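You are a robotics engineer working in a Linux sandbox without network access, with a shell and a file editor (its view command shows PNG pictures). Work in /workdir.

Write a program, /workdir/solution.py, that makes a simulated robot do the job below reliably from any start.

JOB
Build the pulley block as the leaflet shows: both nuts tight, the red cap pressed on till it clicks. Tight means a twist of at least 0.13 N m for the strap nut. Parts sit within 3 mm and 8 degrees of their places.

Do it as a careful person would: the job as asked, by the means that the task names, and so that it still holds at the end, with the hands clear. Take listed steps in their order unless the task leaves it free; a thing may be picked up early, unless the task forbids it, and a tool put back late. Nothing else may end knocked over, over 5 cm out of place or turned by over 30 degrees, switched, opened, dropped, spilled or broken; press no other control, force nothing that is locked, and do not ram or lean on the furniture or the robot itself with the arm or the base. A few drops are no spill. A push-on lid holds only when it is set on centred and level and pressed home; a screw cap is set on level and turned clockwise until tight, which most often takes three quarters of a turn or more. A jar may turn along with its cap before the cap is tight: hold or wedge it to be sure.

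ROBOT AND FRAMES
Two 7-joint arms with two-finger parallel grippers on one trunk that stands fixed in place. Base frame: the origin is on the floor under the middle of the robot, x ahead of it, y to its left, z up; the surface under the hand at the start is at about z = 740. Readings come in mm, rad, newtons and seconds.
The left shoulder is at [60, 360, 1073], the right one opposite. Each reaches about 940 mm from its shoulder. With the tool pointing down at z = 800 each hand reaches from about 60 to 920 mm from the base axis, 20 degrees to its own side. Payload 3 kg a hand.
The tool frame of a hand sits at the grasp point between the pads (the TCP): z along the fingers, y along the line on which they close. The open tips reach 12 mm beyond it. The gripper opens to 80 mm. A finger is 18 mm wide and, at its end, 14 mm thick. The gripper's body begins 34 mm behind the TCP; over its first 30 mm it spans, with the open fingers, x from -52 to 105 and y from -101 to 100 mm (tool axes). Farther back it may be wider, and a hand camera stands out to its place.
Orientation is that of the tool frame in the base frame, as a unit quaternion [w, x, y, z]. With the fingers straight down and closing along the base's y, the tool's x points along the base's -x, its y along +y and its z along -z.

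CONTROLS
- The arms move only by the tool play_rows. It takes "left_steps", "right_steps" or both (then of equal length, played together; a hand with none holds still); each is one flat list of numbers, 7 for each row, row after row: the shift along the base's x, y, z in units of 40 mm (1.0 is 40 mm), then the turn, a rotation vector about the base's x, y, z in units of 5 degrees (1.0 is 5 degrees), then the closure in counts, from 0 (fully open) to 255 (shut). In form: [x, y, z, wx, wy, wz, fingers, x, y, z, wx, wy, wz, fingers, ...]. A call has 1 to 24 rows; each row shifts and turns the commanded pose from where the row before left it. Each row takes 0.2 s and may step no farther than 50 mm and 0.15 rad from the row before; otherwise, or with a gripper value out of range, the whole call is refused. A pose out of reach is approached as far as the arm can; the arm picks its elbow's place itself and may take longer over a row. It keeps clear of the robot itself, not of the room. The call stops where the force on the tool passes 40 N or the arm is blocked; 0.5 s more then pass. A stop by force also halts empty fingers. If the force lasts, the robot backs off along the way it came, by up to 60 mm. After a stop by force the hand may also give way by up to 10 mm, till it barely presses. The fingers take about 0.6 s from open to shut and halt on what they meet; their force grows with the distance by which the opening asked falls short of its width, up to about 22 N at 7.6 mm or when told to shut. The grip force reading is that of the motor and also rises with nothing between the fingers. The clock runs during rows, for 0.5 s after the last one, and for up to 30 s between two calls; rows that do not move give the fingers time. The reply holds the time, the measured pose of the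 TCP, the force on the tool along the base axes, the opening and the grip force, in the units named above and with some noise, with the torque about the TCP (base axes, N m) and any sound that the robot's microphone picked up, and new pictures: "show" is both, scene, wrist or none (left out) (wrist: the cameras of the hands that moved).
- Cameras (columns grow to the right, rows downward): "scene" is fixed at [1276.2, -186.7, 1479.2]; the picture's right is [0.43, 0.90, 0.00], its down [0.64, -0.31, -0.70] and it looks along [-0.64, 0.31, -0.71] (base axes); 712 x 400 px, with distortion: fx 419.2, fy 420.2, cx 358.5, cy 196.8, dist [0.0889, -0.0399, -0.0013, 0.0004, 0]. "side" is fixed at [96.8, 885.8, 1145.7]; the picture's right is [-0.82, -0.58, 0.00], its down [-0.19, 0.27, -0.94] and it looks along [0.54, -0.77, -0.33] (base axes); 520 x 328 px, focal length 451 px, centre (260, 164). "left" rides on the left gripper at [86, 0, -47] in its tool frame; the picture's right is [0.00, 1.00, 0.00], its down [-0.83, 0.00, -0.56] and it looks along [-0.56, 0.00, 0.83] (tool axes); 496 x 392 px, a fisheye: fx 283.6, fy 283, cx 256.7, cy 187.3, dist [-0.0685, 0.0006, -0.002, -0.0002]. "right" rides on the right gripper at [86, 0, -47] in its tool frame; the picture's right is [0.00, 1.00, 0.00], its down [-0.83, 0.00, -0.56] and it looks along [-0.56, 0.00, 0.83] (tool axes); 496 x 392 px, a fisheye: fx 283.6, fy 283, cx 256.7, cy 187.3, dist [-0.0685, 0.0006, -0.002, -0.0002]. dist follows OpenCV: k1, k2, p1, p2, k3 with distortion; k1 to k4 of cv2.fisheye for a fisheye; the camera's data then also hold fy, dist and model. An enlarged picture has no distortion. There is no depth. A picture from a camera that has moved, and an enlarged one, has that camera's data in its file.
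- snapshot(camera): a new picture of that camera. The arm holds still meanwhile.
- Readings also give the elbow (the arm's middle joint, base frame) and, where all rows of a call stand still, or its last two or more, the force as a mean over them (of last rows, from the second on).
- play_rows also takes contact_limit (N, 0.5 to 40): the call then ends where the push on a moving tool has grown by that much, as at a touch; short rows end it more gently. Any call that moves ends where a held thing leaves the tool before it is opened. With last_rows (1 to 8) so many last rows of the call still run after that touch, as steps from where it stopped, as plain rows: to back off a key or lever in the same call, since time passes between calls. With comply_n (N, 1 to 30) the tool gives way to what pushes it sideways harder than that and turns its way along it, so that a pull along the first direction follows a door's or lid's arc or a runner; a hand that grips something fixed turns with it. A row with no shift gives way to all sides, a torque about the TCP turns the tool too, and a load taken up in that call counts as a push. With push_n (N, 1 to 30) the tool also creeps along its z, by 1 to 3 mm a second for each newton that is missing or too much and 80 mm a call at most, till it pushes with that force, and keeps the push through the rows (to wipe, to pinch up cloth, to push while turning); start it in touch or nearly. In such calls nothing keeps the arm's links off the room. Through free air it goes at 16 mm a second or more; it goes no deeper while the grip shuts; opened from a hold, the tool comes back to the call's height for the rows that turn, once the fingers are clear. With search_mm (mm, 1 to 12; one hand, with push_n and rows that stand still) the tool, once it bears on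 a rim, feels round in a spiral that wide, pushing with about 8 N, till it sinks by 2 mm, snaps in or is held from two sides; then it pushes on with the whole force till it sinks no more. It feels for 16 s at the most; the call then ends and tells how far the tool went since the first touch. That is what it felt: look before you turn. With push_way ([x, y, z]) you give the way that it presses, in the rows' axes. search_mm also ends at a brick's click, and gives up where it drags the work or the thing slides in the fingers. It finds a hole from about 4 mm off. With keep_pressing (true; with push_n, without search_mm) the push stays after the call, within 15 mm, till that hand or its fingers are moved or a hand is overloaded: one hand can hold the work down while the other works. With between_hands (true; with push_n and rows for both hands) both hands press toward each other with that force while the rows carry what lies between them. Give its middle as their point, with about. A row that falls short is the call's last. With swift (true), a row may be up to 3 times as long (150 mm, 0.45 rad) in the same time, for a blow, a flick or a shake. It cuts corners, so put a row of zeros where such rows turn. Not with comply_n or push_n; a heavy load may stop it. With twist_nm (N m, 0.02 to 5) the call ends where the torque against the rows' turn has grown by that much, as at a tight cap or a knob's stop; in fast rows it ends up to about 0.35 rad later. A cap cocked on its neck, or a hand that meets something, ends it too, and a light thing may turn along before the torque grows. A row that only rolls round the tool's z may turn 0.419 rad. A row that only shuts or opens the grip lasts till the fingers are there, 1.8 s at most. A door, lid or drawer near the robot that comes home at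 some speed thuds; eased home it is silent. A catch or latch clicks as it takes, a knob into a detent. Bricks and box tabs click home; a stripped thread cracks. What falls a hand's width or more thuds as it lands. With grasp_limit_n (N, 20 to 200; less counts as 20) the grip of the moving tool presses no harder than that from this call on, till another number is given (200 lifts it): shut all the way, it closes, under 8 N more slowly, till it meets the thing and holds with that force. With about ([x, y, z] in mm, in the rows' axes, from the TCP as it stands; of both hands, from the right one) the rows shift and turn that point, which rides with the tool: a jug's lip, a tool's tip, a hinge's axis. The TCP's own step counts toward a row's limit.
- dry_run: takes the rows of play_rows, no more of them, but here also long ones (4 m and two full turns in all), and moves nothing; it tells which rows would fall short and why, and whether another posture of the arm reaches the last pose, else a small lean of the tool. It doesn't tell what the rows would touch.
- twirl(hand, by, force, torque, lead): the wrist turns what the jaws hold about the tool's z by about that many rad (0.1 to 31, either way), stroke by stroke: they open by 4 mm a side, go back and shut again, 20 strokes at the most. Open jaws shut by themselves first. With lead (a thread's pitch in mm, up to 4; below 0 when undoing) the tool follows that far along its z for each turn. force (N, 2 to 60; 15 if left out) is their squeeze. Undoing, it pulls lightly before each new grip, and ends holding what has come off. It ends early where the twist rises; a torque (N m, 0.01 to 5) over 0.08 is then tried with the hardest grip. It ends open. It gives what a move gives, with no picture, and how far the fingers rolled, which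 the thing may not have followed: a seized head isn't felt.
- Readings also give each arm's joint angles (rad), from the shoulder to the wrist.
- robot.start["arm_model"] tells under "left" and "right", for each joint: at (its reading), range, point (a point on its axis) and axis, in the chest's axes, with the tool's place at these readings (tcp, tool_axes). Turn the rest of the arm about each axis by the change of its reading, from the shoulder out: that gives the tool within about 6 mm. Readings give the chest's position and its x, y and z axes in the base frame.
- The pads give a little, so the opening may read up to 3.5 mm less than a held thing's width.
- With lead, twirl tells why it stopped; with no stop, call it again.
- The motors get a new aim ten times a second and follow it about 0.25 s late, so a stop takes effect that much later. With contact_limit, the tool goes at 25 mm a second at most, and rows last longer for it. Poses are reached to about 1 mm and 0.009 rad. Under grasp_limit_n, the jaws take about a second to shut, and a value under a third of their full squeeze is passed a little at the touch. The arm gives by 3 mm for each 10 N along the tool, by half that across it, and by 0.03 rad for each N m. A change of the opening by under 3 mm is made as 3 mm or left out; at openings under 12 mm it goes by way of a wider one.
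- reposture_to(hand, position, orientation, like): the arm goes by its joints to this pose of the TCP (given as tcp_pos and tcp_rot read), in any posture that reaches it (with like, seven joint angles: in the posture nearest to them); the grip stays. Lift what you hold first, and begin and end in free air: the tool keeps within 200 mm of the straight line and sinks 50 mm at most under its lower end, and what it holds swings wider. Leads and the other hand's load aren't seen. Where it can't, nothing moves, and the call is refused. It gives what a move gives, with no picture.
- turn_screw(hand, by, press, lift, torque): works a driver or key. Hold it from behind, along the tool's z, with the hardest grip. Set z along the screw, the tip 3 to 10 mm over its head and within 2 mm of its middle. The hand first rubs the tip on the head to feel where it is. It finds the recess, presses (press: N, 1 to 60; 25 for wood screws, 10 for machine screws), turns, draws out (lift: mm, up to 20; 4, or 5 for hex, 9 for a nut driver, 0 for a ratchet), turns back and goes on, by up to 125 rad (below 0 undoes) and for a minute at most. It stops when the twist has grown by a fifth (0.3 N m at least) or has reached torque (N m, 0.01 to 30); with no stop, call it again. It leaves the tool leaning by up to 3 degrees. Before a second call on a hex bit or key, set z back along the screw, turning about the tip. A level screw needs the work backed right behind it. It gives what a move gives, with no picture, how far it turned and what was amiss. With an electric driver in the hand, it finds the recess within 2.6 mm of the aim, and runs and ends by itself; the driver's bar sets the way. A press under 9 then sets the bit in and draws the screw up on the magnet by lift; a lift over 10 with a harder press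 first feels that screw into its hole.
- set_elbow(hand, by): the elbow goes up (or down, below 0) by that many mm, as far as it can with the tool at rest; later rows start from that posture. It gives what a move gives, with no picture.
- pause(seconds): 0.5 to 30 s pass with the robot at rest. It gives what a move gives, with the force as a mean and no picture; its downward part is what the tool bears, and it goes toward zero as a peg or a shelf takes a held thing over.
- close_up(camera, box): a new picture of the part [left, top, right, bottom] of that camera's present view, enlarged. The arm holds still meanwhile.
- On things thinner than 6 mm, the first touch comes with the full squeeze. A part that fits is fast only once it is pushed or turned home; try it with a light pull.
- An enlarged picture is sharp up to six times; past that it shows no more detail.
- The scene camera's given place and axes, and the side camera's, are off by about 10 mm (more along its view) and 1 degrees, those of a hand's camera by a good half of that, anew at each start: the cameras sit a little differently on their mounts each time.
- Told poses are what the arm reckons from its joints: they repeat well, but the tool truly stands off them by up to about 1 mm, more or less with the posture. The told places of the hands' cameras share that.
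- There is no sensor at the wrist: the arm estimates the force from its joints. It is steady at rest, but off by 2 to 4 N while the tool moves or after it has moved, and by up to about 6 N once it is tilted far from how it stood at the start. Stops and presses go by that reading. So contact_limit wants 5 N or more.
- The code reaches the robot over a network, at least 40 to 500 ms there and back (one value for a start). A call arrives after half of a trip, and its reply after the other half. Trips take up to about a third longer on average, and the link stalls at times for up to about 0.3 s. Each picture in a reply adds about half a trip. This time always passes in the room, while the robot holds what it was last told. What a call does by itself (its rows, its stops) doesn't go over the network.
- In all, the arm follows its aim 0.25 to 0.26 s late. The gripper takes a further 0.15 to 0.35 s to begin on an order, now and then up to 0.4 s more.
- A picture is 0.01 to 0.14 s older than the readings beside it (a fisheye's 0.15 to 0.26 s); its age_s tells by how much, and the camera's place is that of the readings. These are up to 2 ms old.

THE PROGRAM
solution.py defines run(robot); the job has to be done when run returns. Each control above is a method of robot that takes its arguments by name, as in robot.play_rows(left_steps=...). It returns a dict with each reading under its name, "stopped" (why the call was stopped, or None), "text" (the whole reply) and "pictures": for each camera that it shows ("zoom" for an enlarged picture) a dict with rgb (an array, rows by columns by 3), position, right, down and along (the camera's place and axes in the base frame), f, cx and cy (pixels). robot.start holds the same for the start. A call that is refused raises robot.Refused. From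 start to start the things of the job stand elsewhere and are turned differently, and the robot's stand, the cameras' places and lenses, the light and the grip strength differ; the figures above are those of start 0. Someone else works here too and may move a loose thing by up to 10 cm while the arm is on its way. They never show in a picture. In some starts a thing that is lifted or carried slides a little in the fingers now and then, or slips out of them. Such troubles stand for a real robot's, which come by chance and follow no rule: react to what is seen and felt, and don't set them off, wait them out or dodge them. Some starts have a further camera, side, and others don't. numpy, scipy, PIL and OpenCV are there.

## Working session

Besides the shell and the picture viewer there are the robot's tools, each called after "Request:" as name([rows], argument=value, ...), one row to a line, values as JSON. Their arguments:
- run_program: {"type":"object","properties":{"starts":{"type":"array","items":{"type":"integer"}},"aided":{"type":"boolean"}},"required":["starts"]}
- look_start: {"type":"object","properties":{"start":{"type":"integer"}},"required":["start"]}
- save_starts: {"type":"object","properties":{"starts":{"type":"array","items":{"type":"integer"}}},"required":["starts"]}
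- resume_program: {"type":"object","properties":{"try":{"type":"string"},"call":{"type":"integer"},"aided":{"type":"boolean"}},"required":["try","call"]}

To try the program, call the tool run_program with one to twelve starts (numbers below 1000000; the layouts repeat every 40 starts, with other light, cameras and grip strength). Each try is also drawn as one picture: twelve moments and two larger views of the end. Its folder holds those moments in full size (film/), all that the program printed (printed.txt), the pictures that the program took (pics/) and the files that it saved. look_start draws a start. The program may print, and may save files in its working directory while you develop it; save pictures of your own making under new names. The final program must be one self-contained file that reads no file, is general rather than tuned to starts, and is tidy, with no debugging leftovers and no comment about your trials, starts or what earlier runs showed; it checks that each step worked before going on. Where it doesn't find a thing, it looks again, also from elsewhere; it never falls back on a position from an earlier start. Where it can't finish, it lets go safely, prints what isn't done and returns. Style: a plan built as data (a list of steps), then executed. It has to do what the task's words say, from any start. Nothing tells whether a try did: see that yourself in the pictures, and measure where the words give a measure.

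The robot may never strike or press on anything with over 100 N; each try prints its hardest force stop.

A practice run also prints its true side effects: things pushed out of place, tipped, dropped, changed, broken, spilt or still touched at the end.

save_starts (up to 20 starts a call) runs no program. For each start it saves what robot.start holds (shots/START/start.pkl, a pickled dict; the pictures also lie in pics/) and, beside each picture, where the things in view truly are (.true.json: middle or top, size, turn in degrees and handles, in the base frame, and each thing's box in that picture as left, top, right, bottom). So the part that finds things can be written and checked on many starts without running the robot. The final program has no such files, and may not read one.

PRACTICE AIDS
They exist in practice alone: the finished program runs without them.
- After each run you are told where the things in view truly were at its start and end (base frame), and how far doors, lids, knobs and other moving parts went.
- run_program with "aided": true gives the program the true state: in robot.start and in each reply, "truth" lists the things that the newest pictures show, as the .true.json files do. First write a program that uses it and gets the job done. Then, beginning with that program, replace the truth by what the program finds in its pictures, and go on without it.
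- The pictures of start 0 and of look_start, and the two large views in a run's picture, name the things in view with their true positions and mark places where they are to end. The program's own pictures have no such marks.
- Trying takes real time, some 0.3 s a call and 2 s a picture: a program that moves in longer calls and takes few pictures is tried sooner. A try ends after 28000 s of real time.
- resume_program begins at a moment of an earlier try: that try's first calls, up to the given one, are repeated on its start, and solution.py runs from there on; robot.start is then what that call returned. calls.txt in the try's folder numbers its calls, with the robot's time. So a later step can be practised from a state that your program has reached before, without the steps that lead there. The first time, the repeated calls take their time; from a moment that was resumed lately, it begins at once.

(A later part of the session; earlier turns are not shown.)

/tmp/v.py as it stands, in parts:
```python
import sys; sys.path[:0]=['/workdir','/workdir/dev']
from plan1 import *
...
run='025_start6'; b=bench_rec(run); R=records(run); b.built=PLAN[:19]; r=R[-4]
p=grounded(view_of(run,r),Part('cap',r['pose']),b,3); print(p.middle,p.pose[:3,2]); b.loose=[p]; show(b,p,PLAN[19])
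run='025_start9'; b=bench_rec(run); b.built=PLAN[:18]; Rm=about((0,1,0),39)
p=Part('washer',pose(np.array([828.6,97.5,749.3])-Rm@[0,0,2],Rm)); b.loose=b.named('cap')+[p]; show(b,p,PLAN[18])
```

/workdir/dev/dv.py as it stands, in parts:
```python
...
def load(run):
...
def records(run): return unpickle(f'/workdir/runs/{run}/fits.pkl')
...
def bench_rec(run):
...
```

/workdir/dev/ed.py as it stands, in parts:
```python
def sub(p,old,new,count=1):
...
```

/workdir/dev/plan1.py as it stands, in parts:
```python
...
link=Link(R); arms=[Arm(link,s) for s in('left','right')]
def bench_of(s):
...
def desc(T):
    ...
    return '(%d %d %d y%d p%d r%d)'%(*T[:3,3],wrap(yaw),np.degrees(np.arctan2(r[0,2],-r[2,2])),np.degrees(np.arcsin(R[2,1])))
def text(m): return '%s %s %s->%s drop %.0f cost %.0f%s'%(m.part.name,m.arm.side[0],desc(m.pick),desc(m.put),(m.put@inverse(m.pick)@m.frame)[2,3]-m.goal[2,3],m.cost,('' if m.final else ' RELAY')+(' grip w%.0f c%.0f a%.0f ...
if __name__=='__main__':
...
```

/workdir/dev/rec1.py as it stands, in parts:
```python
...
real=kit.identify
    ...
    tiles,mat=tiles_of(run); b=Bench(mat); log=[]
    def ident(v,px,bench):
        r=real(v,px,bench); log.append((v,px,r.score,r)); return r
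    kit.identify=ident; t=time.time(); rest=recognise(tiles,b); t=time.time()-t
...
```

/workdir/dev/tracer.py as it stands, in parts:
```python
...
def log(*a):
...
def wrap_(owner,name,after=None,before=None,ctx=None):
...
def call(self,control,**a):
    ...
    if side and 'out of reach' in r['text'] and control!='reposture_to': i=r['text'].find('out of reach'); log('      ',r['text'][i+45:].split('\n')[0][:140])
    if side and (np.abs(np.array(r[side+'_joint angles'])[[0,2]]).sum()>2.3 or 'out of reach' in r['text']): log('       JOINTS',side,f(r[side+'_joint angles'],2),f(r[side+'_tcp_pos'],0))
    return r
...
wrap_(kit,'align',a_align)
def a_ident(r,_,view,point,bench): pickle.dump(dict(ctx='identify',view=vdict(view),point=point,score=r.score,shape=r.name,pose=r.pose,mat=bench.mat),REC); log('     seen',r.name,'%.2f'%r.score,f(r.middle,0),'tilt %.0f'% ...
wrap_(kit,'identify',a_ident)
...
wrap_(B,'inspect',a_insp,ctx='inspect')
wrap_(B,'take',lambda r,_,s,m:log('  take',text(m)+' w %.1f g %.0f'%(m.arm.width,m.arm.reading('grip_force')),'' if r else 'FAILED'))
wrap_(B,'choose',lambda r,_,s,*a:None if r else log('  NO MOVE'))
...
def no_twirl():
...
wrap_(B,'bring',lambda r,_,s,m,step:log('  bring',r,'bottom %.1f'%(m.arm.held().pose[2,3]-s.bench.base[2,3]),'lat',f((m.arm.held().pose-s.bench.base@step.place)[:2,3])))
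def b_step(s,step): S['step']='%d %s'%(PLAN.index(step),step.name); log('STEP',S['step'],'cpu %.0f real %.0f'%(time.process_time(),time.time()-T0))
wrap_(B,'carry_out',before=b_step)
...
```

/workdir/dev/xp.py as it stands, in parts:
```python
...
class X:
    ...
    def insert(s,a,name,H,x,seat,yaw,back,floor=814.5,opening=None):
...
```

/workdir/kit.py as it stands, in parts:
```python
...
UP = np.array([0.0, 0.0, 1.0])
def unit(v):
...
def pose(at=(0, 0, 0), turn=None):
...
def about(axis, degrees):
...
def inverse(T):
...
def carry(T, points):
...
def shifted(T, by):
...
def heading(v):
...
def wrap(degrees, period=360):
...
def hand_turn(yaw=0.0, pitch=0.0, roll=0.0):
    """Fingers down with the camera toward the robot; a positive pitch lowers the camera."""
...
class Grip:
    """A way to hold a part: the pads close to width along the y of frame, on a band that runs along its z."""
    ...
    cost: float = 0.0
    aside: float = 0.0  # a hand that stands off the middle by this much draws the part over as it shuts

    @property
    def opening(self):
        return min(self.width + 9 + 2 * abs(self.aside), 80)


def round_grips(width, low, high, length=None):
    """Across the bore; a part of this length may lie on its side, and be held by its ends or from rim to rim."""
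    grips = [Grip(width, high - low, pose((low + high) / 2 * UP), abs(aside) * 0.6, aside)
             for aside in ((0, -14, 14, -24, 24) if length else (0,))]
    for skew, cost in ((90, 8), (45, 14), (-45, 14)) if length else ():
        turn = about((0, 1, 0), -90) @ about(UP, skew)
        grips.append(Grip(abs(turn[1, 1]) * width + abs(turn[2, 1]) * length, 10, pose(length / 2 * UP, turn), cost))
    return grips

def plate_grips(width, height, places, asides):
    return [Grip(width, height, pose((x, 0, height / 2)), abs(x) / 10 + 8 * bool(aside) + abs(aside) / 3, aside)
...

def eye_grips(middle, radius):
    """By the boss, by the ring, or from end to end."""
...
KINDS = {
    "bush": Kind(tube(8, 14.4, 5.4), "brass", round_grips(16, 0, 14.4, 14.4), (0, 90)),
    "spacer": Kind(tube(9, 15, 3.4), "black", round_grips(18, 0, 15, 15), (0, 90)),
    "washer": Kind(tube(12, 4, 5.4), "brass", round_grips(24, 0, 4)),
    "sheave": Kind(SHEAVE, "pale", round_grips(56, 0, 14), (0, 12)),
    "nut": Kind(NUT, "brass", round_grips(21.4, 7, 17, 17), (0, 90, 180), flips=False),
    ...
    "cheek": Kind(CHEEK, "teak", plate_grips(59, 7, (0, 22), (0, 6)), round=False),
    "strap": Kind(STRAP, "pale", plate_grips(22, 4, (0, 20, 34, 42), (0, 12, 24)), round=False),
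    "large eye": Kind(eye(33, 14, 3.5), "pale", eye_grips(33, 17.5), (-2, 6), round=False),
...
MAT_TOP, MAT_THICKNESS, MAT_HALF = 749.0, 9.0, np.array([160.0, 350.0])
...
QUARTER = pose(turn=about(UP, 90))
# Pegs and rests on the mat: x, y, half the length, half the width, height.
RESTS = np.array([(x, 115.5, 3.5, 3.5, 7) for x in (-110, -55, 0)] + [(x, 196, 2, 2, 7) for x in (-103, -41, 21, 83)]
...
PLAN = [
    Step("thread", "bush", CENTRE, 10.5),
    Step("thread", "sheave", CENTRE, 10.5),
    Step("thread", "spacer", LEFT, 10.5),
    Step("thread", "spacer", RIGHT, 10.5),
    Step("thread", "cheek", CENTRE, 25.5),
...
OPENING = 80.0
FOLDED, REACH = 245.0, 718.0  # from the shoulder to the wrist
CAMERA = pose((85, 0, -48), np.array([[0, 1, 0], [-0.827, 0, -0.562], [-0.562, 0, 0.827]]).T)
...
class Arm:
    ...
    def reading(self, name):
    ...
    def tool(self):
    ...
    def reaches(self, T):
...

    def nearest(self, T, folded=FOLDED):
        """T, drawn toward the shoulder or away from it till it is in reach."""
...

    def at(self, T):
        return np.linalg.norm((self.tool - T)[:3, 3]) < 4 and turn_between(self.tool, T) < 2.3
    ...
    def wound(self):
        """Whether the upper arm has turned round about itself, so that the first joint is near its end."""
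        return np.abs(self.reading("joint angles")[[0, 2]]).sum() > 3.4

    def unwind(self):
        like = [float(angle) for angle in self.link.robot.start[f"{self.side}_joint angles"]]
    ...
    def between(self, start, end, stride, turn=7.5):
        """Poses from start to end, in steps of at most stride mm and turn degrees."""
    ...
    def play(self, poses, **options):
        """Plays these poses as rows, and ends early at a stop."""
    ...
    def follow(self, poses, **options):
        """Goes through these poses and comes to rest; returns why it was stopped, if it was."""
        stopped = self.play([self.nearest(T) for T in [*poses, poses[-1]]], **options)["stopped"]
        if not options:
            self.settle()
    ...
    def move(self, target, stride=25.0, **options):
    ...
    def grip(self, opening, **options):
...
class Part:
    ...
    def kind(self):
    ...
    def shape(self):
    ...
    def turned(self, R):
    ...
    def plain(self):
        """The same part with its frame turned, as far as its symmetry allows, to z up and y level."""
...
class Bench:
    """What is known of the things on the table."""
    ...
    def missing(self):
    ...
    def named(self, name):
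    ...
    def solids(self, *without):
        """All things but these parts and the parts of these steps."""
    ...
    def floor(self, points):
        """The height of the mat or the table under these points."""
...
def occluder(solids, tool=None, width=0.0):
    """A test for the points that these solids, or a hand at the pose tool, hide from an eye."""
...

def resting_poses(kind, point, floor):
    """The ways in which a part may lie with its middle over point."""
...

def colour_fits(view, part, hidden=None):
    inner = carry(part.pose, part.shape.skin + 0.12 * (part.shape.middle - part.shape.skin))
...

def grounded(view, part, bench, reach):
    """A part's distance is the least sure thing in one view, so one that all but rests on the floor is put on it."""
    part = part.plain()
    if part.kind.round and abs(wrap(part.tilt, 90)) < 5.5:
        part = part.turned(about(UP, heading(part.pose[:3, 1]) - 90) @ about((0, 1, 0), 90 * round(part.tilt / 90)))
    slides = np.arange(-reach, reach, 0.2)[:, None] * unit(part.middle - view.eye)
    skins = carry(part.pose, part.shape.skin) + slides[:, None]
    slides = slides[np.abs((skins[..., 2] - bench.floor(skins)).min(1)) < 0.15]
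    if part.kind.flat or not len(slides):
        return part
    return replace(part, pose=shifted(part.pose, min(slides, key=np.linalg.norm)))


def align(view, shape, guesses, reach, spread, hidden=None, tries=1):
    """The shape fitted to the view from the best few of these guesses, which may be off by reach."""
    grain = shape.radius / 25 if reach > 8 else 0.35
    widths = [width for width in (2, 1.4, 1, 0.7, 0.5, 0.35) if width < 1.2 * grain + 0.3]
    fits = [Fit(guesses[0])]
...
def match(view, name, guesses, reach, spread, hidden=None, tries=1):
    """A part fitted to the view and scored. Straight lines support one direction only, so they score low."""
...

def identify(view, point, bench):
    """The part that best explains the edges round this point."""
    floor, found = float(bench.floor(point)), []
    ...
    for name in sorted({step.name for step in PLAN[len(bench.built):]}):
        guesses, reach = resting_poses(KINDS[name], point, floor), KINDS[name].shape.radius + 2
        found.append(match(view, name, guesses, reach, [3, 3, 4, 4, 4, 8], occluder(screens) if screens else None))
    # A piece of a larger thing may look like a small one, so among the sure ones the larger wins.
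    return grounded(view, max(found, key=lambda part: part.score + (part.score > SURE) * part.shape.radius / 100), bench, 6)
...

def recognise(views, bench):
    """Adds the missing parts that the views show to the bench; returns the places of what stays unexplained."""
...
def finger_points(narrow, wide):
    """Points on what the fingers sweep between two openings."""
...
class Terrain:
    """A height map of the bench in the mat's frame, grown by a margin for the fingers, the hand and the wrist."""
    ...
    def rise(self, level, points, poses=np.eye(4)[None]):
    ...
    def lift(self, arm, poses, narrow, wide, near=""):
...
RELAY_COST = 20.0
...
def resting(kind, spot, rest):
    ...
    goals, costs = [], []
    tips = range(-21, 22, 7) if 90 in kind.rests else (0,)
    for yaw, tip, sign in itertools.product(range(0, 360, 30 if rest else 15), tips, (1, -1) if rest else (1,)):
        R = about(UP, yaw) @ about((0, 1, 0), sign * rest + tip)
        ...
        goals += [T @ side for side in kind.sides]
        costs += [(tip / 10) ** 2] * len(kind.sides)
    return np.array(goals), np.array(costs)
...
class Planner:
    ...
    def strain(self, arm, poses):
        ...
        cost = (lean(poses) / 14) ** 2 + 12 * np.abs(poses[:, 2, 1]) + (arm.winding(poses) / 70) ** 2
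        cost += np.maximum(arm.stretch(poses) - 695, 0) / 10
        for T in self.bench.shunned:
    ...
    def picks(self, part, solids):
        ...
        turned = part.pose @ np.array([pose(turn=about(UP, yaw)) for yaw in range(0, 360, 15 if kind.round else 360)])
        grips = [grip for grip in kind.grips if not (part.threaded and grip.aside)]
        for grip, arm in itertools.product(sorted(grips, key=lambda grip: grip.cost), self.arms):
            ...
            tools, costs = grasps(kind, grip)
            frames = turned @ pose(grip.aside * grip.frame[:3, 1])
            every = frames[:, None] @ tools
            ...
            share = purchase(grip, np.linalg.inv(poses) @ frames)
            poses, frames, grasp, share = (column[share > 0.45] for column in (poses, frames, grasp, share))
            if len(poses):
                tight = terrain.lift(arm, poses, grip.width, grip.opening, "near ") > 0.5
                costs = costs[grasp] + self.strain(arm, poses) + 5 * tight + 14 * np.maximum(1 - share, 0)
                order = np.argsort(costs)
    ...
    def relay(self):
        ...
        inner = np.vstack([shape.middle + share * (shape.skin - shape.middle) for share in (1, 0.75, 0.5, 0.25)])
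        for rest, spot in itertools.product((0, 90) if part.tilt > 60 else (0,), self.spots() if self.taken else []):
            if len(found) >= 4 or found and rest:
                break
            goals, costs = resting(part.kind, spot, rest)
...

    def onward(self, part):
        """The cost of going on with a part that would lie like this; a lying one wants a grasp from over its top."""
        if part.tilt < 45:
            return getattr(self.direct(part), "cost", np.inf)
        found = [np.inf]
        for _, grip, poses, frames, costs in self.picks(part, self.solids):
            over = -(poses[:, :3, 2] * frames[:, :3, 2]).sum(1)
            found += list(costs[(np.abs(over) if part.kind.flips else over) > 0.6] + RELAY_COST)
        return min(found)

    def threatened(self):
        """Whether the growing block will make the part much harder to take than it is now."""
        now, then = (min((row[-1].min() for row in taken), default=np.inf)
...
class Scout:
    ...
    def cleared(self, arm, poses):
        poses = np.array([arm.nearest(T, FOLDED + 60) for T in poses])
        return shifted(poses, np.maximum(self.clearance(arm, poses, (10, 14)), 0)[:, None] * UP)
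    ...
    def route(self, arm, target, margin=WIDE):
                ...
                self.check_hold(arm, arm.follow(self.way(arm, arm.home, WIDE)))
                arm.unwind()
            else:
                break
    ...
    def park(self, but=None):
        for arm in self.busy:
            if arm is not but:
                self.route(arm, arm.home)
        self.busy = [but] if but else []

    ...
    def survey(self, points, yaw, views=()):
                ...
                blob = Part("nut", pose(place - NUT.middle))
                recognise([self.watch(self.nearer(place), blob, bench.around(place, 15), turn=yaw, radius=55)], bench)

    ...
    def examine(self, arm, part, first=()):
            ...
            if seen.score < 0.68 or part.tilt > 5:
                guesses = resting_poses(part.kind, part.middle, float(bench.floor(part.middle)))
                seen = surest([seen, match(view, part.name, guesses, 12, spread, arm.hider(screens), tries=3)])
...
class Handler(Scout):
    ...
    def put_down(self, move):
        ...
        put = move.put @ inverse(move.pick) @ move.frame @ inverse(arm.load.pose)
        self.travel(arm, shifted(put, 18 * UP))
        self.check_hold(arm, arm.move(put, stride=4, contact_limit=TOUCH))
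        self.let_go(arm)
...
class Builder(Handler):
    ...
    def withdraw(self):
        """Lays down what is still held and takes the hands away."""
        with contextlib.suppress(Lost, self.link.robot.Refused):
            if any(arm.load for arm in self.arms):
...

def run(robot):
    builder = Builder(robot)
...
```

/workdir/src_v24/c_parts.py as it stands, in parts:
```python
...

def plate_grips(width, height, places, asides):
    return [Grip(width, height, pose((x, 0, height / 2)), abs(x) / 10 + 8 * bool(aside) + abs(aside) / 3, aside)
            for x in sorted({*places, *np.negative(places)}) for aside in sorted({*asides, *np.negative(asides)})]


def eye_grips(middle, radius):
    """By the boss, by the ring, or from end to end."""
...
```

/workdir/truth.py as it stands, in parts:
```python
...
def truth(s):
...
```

```bash
cd /workdir && cat > /tmp/e4.py <<'EOF'
import sys; sys.path.insert(0,'/workdir/dev')
from ed import *
# reach
sub('e_arm.py','FOLDED, REACH = 245.0, 718.0  # from the shoulder to the wrist','FOLDED, EASY, REACH = 245.0, 700.0, 718.0  # from the shoulder to the wrist')
between('e_arm.py','    def nearest(self','    def at(self','''    def nearest(self, T, least, most):
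        """T, drawn toward the shoulder or away from it till the stretch lies between least and most."""
        for _ in range(150):
            stretch = self.stretch(T)
            if least <= stretch <= most:
                break
            T = shifted(T, np.copysign(2, stretch - least) * unit((self.shoulder - T[:3, 3]) * [1, 1, 0]))
        return T

''')
between('e_arm.py','''        """Whether the upper arm has turned round''','    def unwind(self','''        """Whether the upper arm has turned round about itself, or the elbow has gone beyond straight."""
        joints = self.reading("joint angles")
        return abs(joints[0]) + abs(joints[2]) > 3.4 or joints[3] < 0.44

''')
sub('e_arm.py','''        stopped = self.play([self.nearest(T) for T in [*poses, poses[-1]]], **options)["stopped"]
''','''        most = np.clip(max(self.stretch(self.aim), self.stretch(poses[-1])), EASY, REACH) + 1.5
        stopped = self.play([self.nearest(T, FOLDED - 3, most) for T in [*poses, poses[-1]]], **options)["stopped"]
''')
sub('j_scout.py','arm.nearest(T, FOLDED + 60)','arm.nearest(T, FOLDED + 60, EASY)')
sub('j_scout.py','''                arm.unwind()
''','''                self.check_hold(arm, arm.move(shifted(arm.aim, (arm.home - arm.aim)[2, 3] * UP)))
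                arm.unwind()
''')
sub('j_scout.py','''            if arm is not but:
                self.route(arm, arm.home)
''','''            if arm is not but and not any(self.route(arm, arm.home) for _ in range(2)):
                raise Trouble(f"the {arm.side} arm does not get out of the way")
''')
sub('k_builder.py','''        self.travel(arm, shifted(put, 18 * UP))
''','''        if not any(self.travel(arm, shifted(put, 18 * UP)) for _ in range(2)):
            if np.linalg.norm((arm.tool - put)[:3, 3]) > 40:
                raise Trouble(f"the {move.part.name} cannot be laid down")
''')
between('k_builder.py','        with contextlib.suppress(Lost','def run(','''        with contextlib.suppress(Trouble, self.link.robot.Refused):
            if any(arm.load for arm in self.arms):
                self.put_back()
        with contextlib.suppress(Trouble, self.link.robot.Refused):
            if self.bench:
                self.park()


''')
sub('i_planning.py','cost += np.maximum(arm.stretch(poses) - 695, 0) / 10','cost += (np.maximum(arm.stretch(poses) - EASY, 0) / 7) ** 2')
# grips
between('c_parts.py','    aside: float = 0.0','def round_grips(','''    aside: float = 0.0  # a hand that stands off the middle by this much draws the part over as it shuts
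    skew: float = 0.0  # and one that stands askew by this angle turns it

    @property
    def opening(self):
        return min(self.width + 9 + 2 * abs(self.aside) + 0.65 * abs(self.skew), 80)

    @property
    def drawn(self):
        """How the part moves as the fingers shut."""
        return pose(self.aside * self.frame[:3, 1], about(UP, self.skew))


''')
between('c_parts.py','def plate_grips(','def eye_grips(','''def plate_grips(width, height, places, asides, skews=()):
    places, asides, skews = (sorted({*values, *np.negative(values)}) for values in (places, asides, skews))
    return [*(Grip(width, height, pose((x, 0, height / 2)), abs(x) / 10 + 8 * bool(aside) + abs(aside) / 3, aside)
              for x in places for aside in asides),
            *(Grip(width, height, pose(height / 2 * UP), 6 + abs(skew) / 4, skew=skew) for skew in skews)]


''')
sub('c_parts.py','plate_grips(22, 4, (0, 20, 34, 42), (0, 12, 24))','plate_grips(22, 4, (0, 20, 34, 42), (0, 12, 24), (15, 30))')
sub('i_planning.py','frames = turned @ pose(grip.aside * grip.frame[:3, 1])','frames = turned @ grip.drawn')
sub('i_planning.py','if not (part.threaded and grip.aside)]','if not (part.threaded and (grip.aside or grip.skew))]')
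sub('i_planning.py','5 * tight + 14 * np.maximum(1 - share, 0)','5 * tight + 45 * np.maximum(1 - share, 0) ** 2')
sub('i_planning.py','column[share > 0.45]','column[share > 0.35]')
# relays
sub('i_planning.py','''    tips = range(-21, 22, 7) if 90 in kind.rests else (0,)
''','''    tips = range(-21, 22, 7) if kind.round else (0,)
''')
sub('i_planning.py','costs += [(tip / 10) ** 2] * len(kind.sides)','costs += [(tip * kind.shape.radius / 130) ** 2] * len(kind.sides)')
sub('i_planning.py','''        for rest, spot in itertools.product((0, 90) if part.tilt > 60 else (0,), self.spots() if self.taken else []):
            if len(found) >= 4 or found and rest:
''','''        rests = [0] + [rest for rest in (90, 180) if rest in part.kind.rests and rest < part.tilt + 55]
        for rest, spot in itertools.product(rests, self.spots() if self.taken else []):
            if len(found) >= 4 or found and rest:
''')
between('i_planning.py','    def onward(self','    def threatened(','''    def onward(self, part):
        """The cost of going on with a part that would lie like this; each further move turns it a quarter upright."""
        if part.tilt < 45:
            return getattr(self.direct(part), "cost", np.inf)
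        found, quarters = [np.inf], round(part.tilt / 90)
        for _, _, poses, frames, costs in self.picks(part, self.solids):
            over = -(poses[:, :3, 2] * frames[:, :3, 2]).sum(1)
            turnable = (np.abs(over) if part.kind.flips else over) > (0.6 if quarters == 1 else -0.8)
            found += list(costs[turnable] + quarters * RELAY_COST)
        return min(found)

''')
# leaning parts
between('g_finding.py','def resting_poses(','def colour_fits(','''def resting_poses(kind, point, floor, leaning=False):
    """The ways in which a part may lie with its middle over point; with leaning, also propped up on something."""
    lies, poses = [(tilt, 0) for tilt in kind.rests], []
    if leaning and kind.round:
        lies = [(tilt, 0) for tilt in np.arange(0, 91 if kind.flips else 181, 22.5)]
    elif leaning and not kind.flat:
        lies += [(-15, 0), (20, 0), (0, -22), (0, 22)]
    for tilt, roll in lies:
        count = max(int(np.ceil(36 * np.sin(np.radians(tilt)))), 1) if kind.round else 36
        twofold = kind.flat or kind.round and kind.flips and tilt == 90
        for yaw in np.arange(0, 180 if twofold else 360, 360 / count):
            R = about(UP, yaw) @ about((0, 1, 0), tilt) @ about((1, 0, 0), roll)
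            poses.append(pose([*(point - R @ kind.shape.middle)[:2], floor - (kind.shape.skin @ R[2]).min()], R))
    return poses


''')
between('g_finding.py','def grounded(','def align(','''def grounded(view, part, bench, reach):
    """One view tells a part's tilt and distance least surely, so one that all but lies square on something is laid so."""
    part = part.plain()
    if part.kind.round and abs(wrap(part.tilt, 90)) < 5.5:
        part = part.turned(about(UP, heading(part.pose[:3, 1]) - 90) @ about((0, 1, 0), 90 * round(part.tilt / 90)))
    level = part.kind.flat and np.abs(part.pose[2, :2] * part.shape.high[:2]).max() < 2.2
    if level:
        part = part.turned(about(UP, heading(part.pose[:3, 0])))
    slides = np.arange(-reach, reach, 0.2)[:, None] * unit(part.middle - view.eye)
    skins = carry(part.pose, part.shape.skin) + slides[:, None]
    on_floor = np.abs((skins[..., 2] - bench.floor(skins)).min(1)) < 0.15
    on_rests = np.abs(skins[..., 2].min(1) - MAT_TOP - REST_HEIGHT) < 0.15
    slides = slides[level & (on_floor | on_rests) if part.kind.flat else on_floor]
    return replace(part, pose=shifted(part.pose, min(slides, key=np.linalg.norm, default=0)))


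''')
sub('c_parts.py','# Pegs and rests on the mat','REST_HEIGHT = 8.0  # of the rests under the plates\n# Pegs and rests on the mat')
sub('g_finding.py','''def identify(view, point, bench):
    """The part that best explains the edges round this point."""''','''def identify(view, point, bench, close):
    """The part that best explains the edges round this point; in a close view, missing ones are tried leaning too."""''')
sub('g_finding.py','''        guesses, reach = resting_poses(KINDS[name], point, floor), KINDS[name].shape.radius + 2
        found.append(match(view, name, guesses, reach, [3, 3, 4, 4, 4, 8], occluder(screens) if screens else None))
''','''        kind, thorough = KINDS[name], close and name in bench.missing()
        found.append(match(view, name, resting_poses(kind, point, floor, thorough), kind.shape.radius + 2,
                           [3, 3, 4, 4, 4, 8], occluder(screens) if screens else None, 3 if thorough else 1))
''')
sub('g_finding.py','def recognise(views, bench):','def recognise(views, bench, close=False):')
sub('g_finding.py','identify(view, point, bench)\n        if admit','identify(view, point, bench, close)\n        if admit')
sub('j_scout.py','turn=yaw, radius=55)], bench)','turn=yaw, radius=55)], bench, close=True)')
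sub('j_scout.py','resting_poses(part.kind, part.middle, float(bench.floor(part.middle)))','resting_poses(part.kind, part.middle, float(bench.floor(part.middle)), leaning=True)')
T='/workdir/dev/tracer.py'
sub(T,"def a_ident(r,_,view,point,bench):","def a_ident(r,_,view,point,bench,close):")
sub(T,"def b_step(s,step): ","def b_step(s,step): pickle.dump(dict(ctx='state',call=S['calls'],built=len(s.bench.built),mat=s.bench.mat,base=s.bench.base,parts=[(p.name,p.pose,p.weighed) for p in s.bench.loose],mounts=[a.mount for a in s.arms]),REC); REC.flush(); ")
sub(T,"if side and (np.abs(np.array(r[side+'_joint angles'])[[0,2]]).sum()>2.3 or","if side and (np.abs(np.array(r[side+'_joint angles'])[[0,2]]).sum()>3.4 or r[side+'_joint angles'][3]<0.6 or")
sub(T,"wrap_(B,'take',","wrap_(Arm,'grip',lambda r,_,a,o,**k:None if o else log('     shut to %.1f'%a.width))\nwrap_(B,'take',")
R='/workdir/dev/rec1.py'
sub(R,"def ident(v,px,bench):\n        r=real(v,px,bench)","def ident(v,px,bench,c):\n        r=real(v,px,bench,c)")
P='/workdir/dev/plan1.py'
sub(P,"' grip w%.0f c%.0f a%.0f'%(m.grip.width,m.grip.cost,m.grip.aside) if m.grip.cost>4.5 else ''))","' grip w%.0f c%.0f a%.0f s%.0f'%(m.grip.width,m.grip.cost,m.grip.aside,m.grip.skew) if m.grip.cost>4.5 else '')+' sh %.1f st %.0f'%(purchase(m.grip,(inverse(m.pick)@m.frame)[None])[0],m.arm.stretch(m.pick)))")
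EOF
./py /tmp/e4.py && ./build.sh && ./py /tmp/v.py && ./py dev/plan1.py 4 11 38; ./py -c "
from kit import *
for n,k in KINDS.items(): print(n,len(resting_poses(k,np.zeros(3),0)),len(resting_poses(k,np.zeros(3),0,True)))"
```

```text
[ 904.81 -114.66  748.79] [ 0.35 -0.03 -0.94]
   right w19 c0 a0 9 (898 -114 755 y175 p-38 r0) 17 [0.73] 711
   right w19 c8 a-14 8 (900 -100 756 y175 p-44 r0) 30 [0.83] 713
   right w19 c8 a14 11 (897 -128 755 y175 p-38 r0) 23 [0.73] 706
   right w19 c14 a-24 5 (901 -90 758 y175 p-44 r0) 41 [0.7] 716
   right w19 c14 a24 12 (896 -138 755 y175 p-38 r0) 29 [0.73] 703
cap r (898 -114 755 y175 p-38 r0)->(637 -39 766 y-180 p-11 r0) drop 0 cost 88 RELAY sh 0.7 st 711
   left w24 c0 a0 10 (832 97 759 y0 p14 r0) 10 [1.] 693
washer l (832 97 759 y0 p14 r0)->(575 74 766 y-30 p32 r0) drop 0 cost 43 RELAY sh 1.0 st 693
4 10s STAGE strap l (825 48 764 y90 p-36 r0)->(580 101 764 y-90 p-36 r0) drop 9 cost 65 RELAY sh 1.0 st 717
4 10s nut r (887 -113 756 y-176 p-35 r0)->(595 239 766 y150 p-29 r0) drop -0 cost 74 RELAY sh 1.0 st 702
11 5s STAGE strap l (861 144 771 y90 p-42 r-9)->(617 147 769 y-165 p-42 r-9) drop 7 cost 100 RELAY grip w22 c16 a-12 s0 sh 0.6 st 713
11 5s cheek r (863 -186 769 y90 p18 r-6)->(764 81 831 y90 p18 r-6) drop 0 cost 35 grip w59 c12 a-6 s0 sh 0.7 st 713
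38 3s STAGE strap r (824 -48 766 y-89 p-30 r3)->(563 -77 766 y165 p-30 r3) drop 8 cost 68 RELAY sh 1.0 st 711
bush 19 93
spacer 19 93
washer 1 93
sheave 9 93
nut 38 186
cap 38 186
cheek 18 18
strap 18 18
large eye 72 216
small eye 72 216
```

```bash
cd /workdir && cat > /tmp/v2.py <<'EOF'
import sys; sys.path[:0]=['/workdir','/workdir/dev']
from plan1 import *
for s in (11,4):
    b=bench_of(s); part=b.named('strap')[0]; pl=Planner(arms,b,part,PLAN[15]); print(s,part.middle,[(p.name,(p.middle-b.mat[:3,3]).round()) for p in b.loose if np.linalg.norm(p.middle-part.middle)<110])
    for arm,grip,poses,frames,costs in sorted(pl.taken,key=lambda r:r[-1].min())[:10]:
        k=costs.argmin(); print('  ',arm.side,'x%.0f c%.0f a%.0f s%.0f'%(grip.frame[0,3],grip.cost,grip.aside,grip.skew),len(poses),desc(poses[k]),'%.0f'%costs[k],purchase(grip,np.linalg.inv(poses[k:k+1])@frames[k:k+1]),'%.0f'%arm.stretch(poses[k]))
    ter=Terrain(b,b.solids(part),part)
    for grip in part.kind.grips[-4:]:
      for arm in arms:
        tools,costs=grasps(part.kind,grip); fr=part.pose@grip.drawn; ev=fr@tools; ok=arm.reaches(ev); ps=ev[ok]
        if not ok.any(): continue
        f=ter.rise('fingers',finger_points(grip.width,grip.opening),ps); h=ter.rise('hand',BODY_POINTS,ps); l=ter.lift(arm,ps,grip.width,grip.opening); k=l.argmin()
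        print('   skew',grip.skew,arm.side,ok.sum(),desc(ps[k]),'lift %.1f f %.1f h %.1f'%(l[k],f[k],h[k]),'min f %.1f'%f.min())
EOF
./py /tmp/v2.py
```

```text
11 [875.  100.  759.5] [('bush', array([122., 103.,   7.])), ('strap', array([110.,   0.,  10.]))]
   left x-42 c16 a-12 s0 1 (861 144 771 y90 p-42 r-9) 57 [0.6] 713
   skew 15 left 100 (873 104 764 y-74 p42 r3) lift 65.0 f 2.0 h 65.0 min f -2.1
   skew 30 left 202 (875 97 768 y-60 p24 r6) lift 34.8 f 1.2 h 34.8 min f -3.9
4 [825.    0.  759.5] [('strap', array([110.,   0.,  10.]))]
   right x42 c4 a0 s0 43 (824 -46 766 y-89 p-36 r3) 25 [1.] 709
   left x-42 c4 a0 s0 38 (824 46 766 y90 p-36 r-3) 25 [1.] 710
   right x34 c3 a0 s0 21 (824 -38 767 y-89 p-42 r3) 27 [1.] 710
   left x-34 c3 a0 s0 13 (824 38 767 y90 p-42 r-3) 27 [1.] 711
   right x42 c16 a-12 s0 47 (813 -48 764 y-89 p-42 r0) 31 [1.] 704
   left x-42 c16 a-12 s0 43 (813 48 764 y90 p-36 r0) 34 [1.] 705
   left x-34 c15 a-12 s0 9 (813 39 769 y90 p-48 r0) 36 [1.] 705
   right x34 c15 a-12 s0 13 (813 -39 766 y-89 p-48 r0) 37 [1.] 706
   right x42 c16 a12 s0 32 (836 -44 768 y90 p24 r-6) 40 [0.8] 717
   left x-42 c16 a12 s0 30 (836 44 768 y-89 p24 r6) 40 [0.8] 717
   skew -30 right 213 (826 2 768 y60 p24 r3) lift 20.4 f -1.6 h 20.4 min f -3.9
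   skew -15 right 265 (824 -4 765 y-104 p-36 r-6) lift 29.5 f 3.4 h 29.5 min f -3.9
   skew 15 left 263 (824 4 765 y-74 p36 r-6) lift 29.5 f 3.4 h 29.5 min f -3.9
   skew 30 left 213 (826 -2 768 y-59 p24 r-3) lift 20.4 f -1.6 h 20.4 min f -3.9
```

```bash
cd /workdir && cat > /tmp/v2.py <<'EOF'
import sys; sys.path[:0]=['/workdir','/workdir/dev']
from plan1 import *
import kit
k=KINDS['strap']
Grip.drawn=property(lambda g: g.frame@pose((0,g.aside,0),about(UP,g.skew))@inverse(g.frame))
k.grips[:]=[Grip(22,4,pose((x,0,2)),0,a,s) for x in(-44,-42,-34,0,42) for a in(0,-6,-12,-18,12) for s in (-45,-15,0,8,15,30,45,60)]
b=bench_of(11); part=b.named('strap')[0]
ter=Terrain(b,b.solids(part),part); out=[]
for grip in k.grips:
  for arm in arms[:1]:
    tools,costs=grasps(k,grip); fr=part.pose@grip.drawn; ev=fr@tools; ok=arm.reaches(ev); ps=ev[ok]
    if not ok.any(): continue
    ps=shifted(ps,np.maximum(ter.lift(arm,ps,grip.width,grip.opening),0)[:,None]*UP); sh=purchase(grip,np.linalg.inv(ps)@fr); j=(sh-arm.stretch(ps)/1000).argmax()
    if sh[j]>0.3: print(grip.frame[0,3],grip.aside,grip.skew,desc(ps[j]),'sh %.1f st %.0f n %d'%(sh[j],arm.stretch(ps[j]),(sh>0.5).sum()))
EOF
./py /tmp/v2.py
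```

```text
-44.0 0 -45 (876 146 770 y-135 p-24 r6) sh 1.0 st 715 n 3
-44.0 0 45 (873 146 768 y-45 p24 r-3) sh 1.0 st 706 n 9
-44.0 0 60 (877 143 771 y-30 p24 r-3) sh 0.9 st 701 n 18
-44.0 -6 -45 (870 146 770 y-135 p-24 r6) sh 1.0 st 709 n 3
-44.0 -6 45 (871 143 772 y-45 p24 r-9) sh 0.4 st 713 n 0
-44.0 -6 60 (872 142 771 y-30 p18 r-3) sh 0.9 st 710 n 6
-44.0 -12 -45 (864 147 770 y-135 p-18 r6) sh 1.0 st 710 n 7
-44.0 -12 0 (861 147 771 y90 p-48 r-8) sh 0.7 st 716 n 2
-44.0 -12 60 (866 141 772 y-30 p12 r6) sh 0.3 st 713 n 0
-44.0 -18 -45 (858 147 770 y-135 p-18 r6) sh 1.0 st 704 n 8
-44.0 -18 0 (856 146 769 y90 p-42 r-6) sh 1.0 st 714 n 5
-44.0 -18 60 (858 143 768 y-30 p12 r0) sh 1.0 st 710 n 20
-44.0 12 15 (885 146 769 y105 p-42 r-6) sh 1.0 st 716 n 6
-44.0 12 30 (886 147 770 y120 p-48 r6) sh 1.0 st 708 n 6
-44.0 12 45 (888 143 770 y-45 p30 r-6) sh 0.9 st 714 n 6
-44.0 12 60 (889 143 771 y-30 p24 r-3) sh 0.9 st 713 n 15
-42.0 0 -45 (876 144 770 y-135 p-24 r6) sh 0.9 st 715 n 3
-42.0 0 45 (877 140 770 y-45 p24 r-6) sh 1.0 st 715 n 5
-42.0 0 60 (877 141 770 y-30 p24 r-6) sh 0.9 st 704 n 24
-42.0 -6 -45 (870 145 770 y-135 p-18 r6) sh 0.9 st 716 n 2
-42.0 -6 45 (871 141 772 y-45 p24 r-9) sh 0.4 st 713 n 0
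-42.0 -6 60 (869 141 770 y-30 p18 r0) sh 0.9 st 705 n 8
-42.0 -12 -45 (865 145 769 y-135 p-12 r6) sh 0.9 st 717 n 5
-42.0 -12 0 (861 144 771 y90 p-42 r-9) sh 0.6 st 713 n 1
-42.0 -12 60 (866 140 770 y-30 p18 r0) sh 1.0 st 702 n 12
-42.0 -18 -45 (859 145 769 y-135 p-12 r6) sh 0.9 st 712 n 6
-42.0 -18 0 (856 144 769 y90 p-42 r-6) sh 1.0 st 714 n 3
-42.0 -18 60 (858 140 769 y-30 p12 r3) sh 1.0 st 708 n 26
-42.0 12 15 (885 144 770 y105 p-42 r-6) sh 1.0 st 716 n 2
-42.0 12 30 (886 144 770 y120 p-42 r6) sh 1.0 st 714 n 3
-42.0 12 45 (888 141 770 y-45 p30 r-6) sh 0.9 st 714 n 6
-42.0 12 60 (889 141 770 y-30 p24 r-6) sh 0.9 st 716 n 15
-34.0 0 -45 (876 137 770 y-135 p-18 r9) sh 0.6 st 716 n 1
-34.0 0 45 (877 133 771 y-45 p30 r-9) sh 0.5 st 708 n 1
-34.0 0 60 (877 132 772 y-30 p24 r0) sh 0.8 st 701 n 12
-34.0 -6 -45 (868 135 770 y-135 p-18 r6) sh 0.5 st 717 n 1
-34.0 -6 60 (871 133 772 y-30 p24 r-3) sh 0.8 st 698 n 26
-34.0 -12 -45 (859 131 769 y-135 p-12 r6) sh 0.6 st 716 n 1
-34.0 -12 60 (861 135 768 y-30 p18 r-3) sh 1.0 st 701 n 42
-34.0 -18 -45 (859 137 770 y-135 p-12 r6) sh 0.8 st 714 n 3
-34.0 -18 60 (859 131 770 y-30 p18 r3) sh 1.0 st 697 n 36
-34.0 12 45 (888 133 772 y-45 p30 r-3) sh 0.7 st 712 n 2
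-34.0 12 60 (889 132 772 y150 p-24 r0) sh 0.8 st 713 n 7
0.0 0 60 (877 98 772 y150 p-24 r0) sh 0.8 st 710 n 1
0.0 -6 60 (869 99 770 y150 p-18 r-3) sh 0.7 st 715 n 3
0.0 -12 60 (866 98 772 y150 p-18 r0) sh 0.8 st 713 n 2
0.0 -18 60 (855 100 770 y150 p-12 r-3) sh 0.6 st 717 n 1
0.0 12 60 (888 99 770 y150 p-30 r6) sh 1.0 st 714 n 4
42.0 0 60 (875 56 771 y150 p-30 r-6) sh 0.8 st 710 n 1
42.0 -6 60 (870 55 770 y150 p-24 r-6) sh 0.9 st 716 n 5
42.0 -12 60 (864 55 770 y150 p-24 r-6) sh 0.9 st 710 n 4
42.0 -18 60 (858 55 770 y150 p-24 r-6) sh 0.9 st 705 n 5
```

```bash
cd /workdir && cat > /tmp/e5.py <<'EOF'
import sys; sys.path.insert(0,'/workdir/dev')
from ed import *
between('c_parts.py','    skew: float = 0.0','def round_grips(','''
    @property
    def opening(self):
        return min(self.width + 9 + 2 * abs(self.aside), 80)


''')
between('c_parts.py','def plate_grips(','def eye_grips(','''def plate_grips(width, height, places, asides):
    return [Grip(width, height, pose((x, 0, height / 2)), abs(x) / 10 + 8 * bool(aside) + abs(aside) / 3, aside)
            for x in sorted({*places, *np.negative(places)}) for aside in sorted({*asides, *np.negative(asides)})]


''')
sub('c_parts.py','plate_grips(22, 4, (0, 20, 34, 42), (0, 12, 24), (15, 30))','plate_grips(22, 4, (0, 20, 34, 43), (0, 10, 18))')
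sub('i_planning.py','frames = turned @ grip.drawn','frames = turned @ pose(grip.aside * grip.frame[:3, 1])')
sub('i_planning.py','(part.threaded and (grip.aside or grip.skew))','(part.threaded and grip.aside)')
sub('/workdir/dev/plan1.py',"a%.0f s%.0f'%(m.grip.width,m.grip.cost,m.grip.aside,m.grip.skew)","a%.0f'%(m.grip.width,m.grip.cost,m.grip.aside)")
EOF
./py /tmp/e5.py && ./build.sh && (./py dev/plan1.py 4 11 38 0 1 2 3 5 6 7 8 9 10 12 13 14 15 16 17 18 > /tmp/p1.txt & ./py dev/plan1.py $(seq 19 37) 39 > /tmp/p2.txt; wait; cat /tmp/p1.txt /tmp/p2.txt | cut -c1-170)
```

```text
4 29s STAGE strap l (825 47 765 y90 p-36 r0)->(580 102 764 y-90 p-36 r0) drop 8 cost 64 RELAY sh 1.0 st 717
4 29s nut r (887 -113 756 y-176 p-35 r0)->(595 239 766 y150 p-29 r0) drop -0 cost 74 RELAY sh 1.0 st 702
11 17s STAGE strap l (856 145 769 y90 p-42 r-6)->(616 147 767 y-165 p-42 r-6) drop 7 cost 91 RELAY grip w22 c18 a-18 sh 1.0 st 714
11 17s cheek r (863 -186 769 y90 p18 r-6)->(764 81 831 y90 p18 r-6) drop 0 cost 35 grip w59 c12 a-6 sh 0.7 st 713
38 10s STAGE strap r (824 -49 766 y-89 p-30 r3)->(562 -77 766 y165 p-30 r3) drop 8 cost 68 RELAY sh 1.0 st 710
1 29s cap l (838 25 756 y1 p20 r0)->(544 191 765 y-59 p11 r0) drop 0 cost 65 RELAY sh 1.0 st 715
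8 33s cap r (790 -112 757 y6 p14 r0)->(537 -40 766 y-180 p5 r0) drop 0 cost 63 RELAY sh 1.0 st 649
9 27s small eye r (825 -149 766 y33 p14 r8)->(661 40 812 y-135 p6 r0) drop 16 cost 27 sh 1.2 st 680
12 20s STAGE strap l (825 86 768 y-89 p18 r0)->(606 81 764 y-59 p17 r0) drop 5 cost 54 RELAY sh 1.0 st 715
12 20s nut l (883 88 755 y-179 p-28 r0)->(596 110 765 y0 p-22 r0) drop 0 cost 90 RELAY grip w21 c14 a-24 sh 1.0 st 716
13 14s STAGE strap l (825 86 768 y-89 p18 r0)->(606 81 764 y-59 p17 r0) drop 5 cost 54 RELAY sh 1.0 st 715
26 25s spacer l (474 425 759 y0 p0 r-15)->(524 124 768 y-60 p0 r0) drop 0 cost 53 RELAY sh 1.5 st 359
30 18s STAGE nut l (781 86 768 y-148 p0 r-3)->(625 -115 768 y-90 p0 r0) drop 0 cost 22 RELAY sh 1.0 st 701
31 33s nut r (840 -237 757 y0 p5 r0)->(576 -127 766 y59 p6 r0) drop 0 cost 54 RELAY sh 1.0 st 694
32 19s small eye l (638 63 767 y41 p19 r7)->(711 90 811 y-135 p12 r0) drop 14 cost 27 sh 1.1 st 576
32 19s spacer l (724 418 759 y-1 p0 r-14)->(624 94 768 y-59 p0 r0) drop -0 cost 54 RELAY sh 1.5 st 597
32 19s spacer l (815 422 759 y-6 p0 r-14)->(624 94 768 y-60 p0 r0) drop -0 cost 54 RELAY sh 1.5 st 690
33 29s spacer l (598 366 759 y1 p0 r-14)->(539 164 768 y-59 p0 r0) drop 0 cost 54 RELAY sh 1.5 st 467
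36 31s large eye l (817 107 772 y44 p7 r-4)->(670 62 821 y-135 p12 r0) drop 19 cost 42 sh 0.4 st 693
36 31s spacer l (535 461 759 y-10 p0 r-15)->(544 40 768 y-120 p0 r0) drop 0 cost 54 RELAY sh 1.5 st 434
```

```bash
cd /workdir && cat > dev/resume.py <<'EOF'
import tracer, pickle, kit, os
from tracer import log, f
from dv import *
def builder(robot,run,step=None):
    s=int(run.split('start')[1]); path=f'/workdir/shots/{s}/start.pkl'
    old=pickle.load(open(path if os.path.exists(path) else '/workdir/shots/0/start.pkl','rb'))
    for k in('arm_model','pictures'): robot.start[k]=old[k]
    b=Builder(robot)
    for side in('left','right'): b.link.robot.start[side+'_joint angles']=old[side+'_joint angles']
    R=records(run); st=[r for r in R if r['ctx']=='state' and r['built']==step]
    if st:
        r=st[0]; b.bench=Bench(r['mat']); b.bench.base=r['base']; b.bench.built=PLAN[:step]; b.bench.loose=[Part(n,p,weighed=w) for n,p,w in r['parts']]
        for a,m in zip(b.arms,r['mounts']): a.mount=m
    else: b.bench=bench_rec(run)
    for a in b.arms: a.opening=a.width
    return b
EOF
cat > solution.py <<'EOF'
import sys; sys.path[:0]=['/workdir','/workdir/dev']
from resume import *
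def run(robot):
    b=builder(robot,'025_start4'); a=b.arms[0]
    print(a.reading('joint angles'),a.tool[:3,3],a.wound)
    print(b.route(a,pose((700,300,900),hand_turn())),a.reading('joint angles'),a.tool[:3,3])
EOF
```

```text
(no output)
```

Request:
resume_program(try="025_start4", call=52)

```text
start 4: the program ran to its end; ended at 104 s after 5 calls; force stops 0; side effects: none; picture: runs/026_start4/film.png
truly, at the start (base frame, mm): bronze bush middle [579.0, 67.0, 756.0], turned 155.0 degrees; white sheave middle [578.0, 287.0, 756.0], turned -113.0 degrees; black spacer middle [780.0, 238.0, 756.0], turned -110.0 degrees; black spacer middle [697.0, 349.0, 756.0], turned 1.0 degrees; teak cheek middle [610.0, -268.0, 760.0], turned -90.0 degrees; bronze bush middle [651.0, 178.0, 756.0], turned -25.0 degrees; white sheave middle [671.0, 240.0, 756.0], turned -62.0 degrees; small becket eye middle [633.0, 44.0, 755.0], turned -136.0 degrees; large head eye middle [705.0, -162.0, 755.0], turned -172.0 degrees; teak cheek middle [715.0, -268.0, 760.0], turned -90.0 degrees; bronze bush middle [750.0, 149.0, 756.0], turned 150.0 degrees; white sheave middle [848.0, 367.0, 752.0], turned -135.0 degrees; black spacer middle [819.0, 262.0, 756.0], turned 90.0 degrees; black spacer middle [647.0, 412.0, 747.0], turned 130.0 degrees; teak cheek middle [820.0, -268.0, 760.0], turned -90.0 degrees; steel strap middle [825.0, 0.0, 759.0], turned -90.0 degrees
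truly, at the end (base frame, mm): bronze bush middle [579.0, 67.0, 756.0], turned 155.0 degrees; white sheave middle [578.0, 287.0, 756.0], turned -113.0 degrees; black spacer middle [780.0, 238.0, 756.0], turned -110.0 degrees; black spacer middle [697.0, 349.0, 756.0], turned 1.0 degrees; teak cheek middle [610.0, -268.0, 760.0], turned -90.0 degrees; bronze bush middle [651.0, 178.0, 756.0], turned -25.0 degrees; white sheave middle [671.0, 240.0, 756.0], turned -62.0 degrees; small becket eye middle [633.0, 44.0, 755.0], turned -136.0 degrees; large head eye middle [705.0, -162.0, 755.0], turned -172.0 degrees; teak cheek middle [715.0, -268.0, 760.0], turned -90.0 degrees; bronze bush middle [750.0, 149.0, 756.0], turned 150.0 degrees; white sheave middle [848.0, 367.0, 752.0], turned -135.0 degrees; black spacer middle [819.0, 262.0, 756.0], turned 90.0 degrees; black spacer middle [647.0, 412.0, 747.0], turned 130.0 degrees; teak cheek middle [820.0, -268.0, 760.0], turned -90.0 degrees; steel strap middle [825.0, 0.0, 759.0], turned -90.0 degrees
[ 0.48  1.49 -0.66  0.1   0.59  1.41  0.43] [812.4  17.8 906.9] True
True [ 0.3   0.5  -0.23  1.85  0.15  0.82 -0.01] [699.3 299.7 899.9]
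```

```bash
cd /workdir && cat > solution.py <<'EOF'
import sys; sys.path[:0]=['/workdir','/workdir/dev']
from tracer import run, no_twirl
no_twirl()
EOF
cp solution.py dev/sol_notwirl.py; du -sh runs; df -h /workdir | tail -1; free -m | head -2
```

```text
1.3G	runs
/dev/vda        252G  2.9G   79G   4% /
               total        used        free      shared  buff/cache   available
Mem:            3984         277        3787          13          88        3707
```

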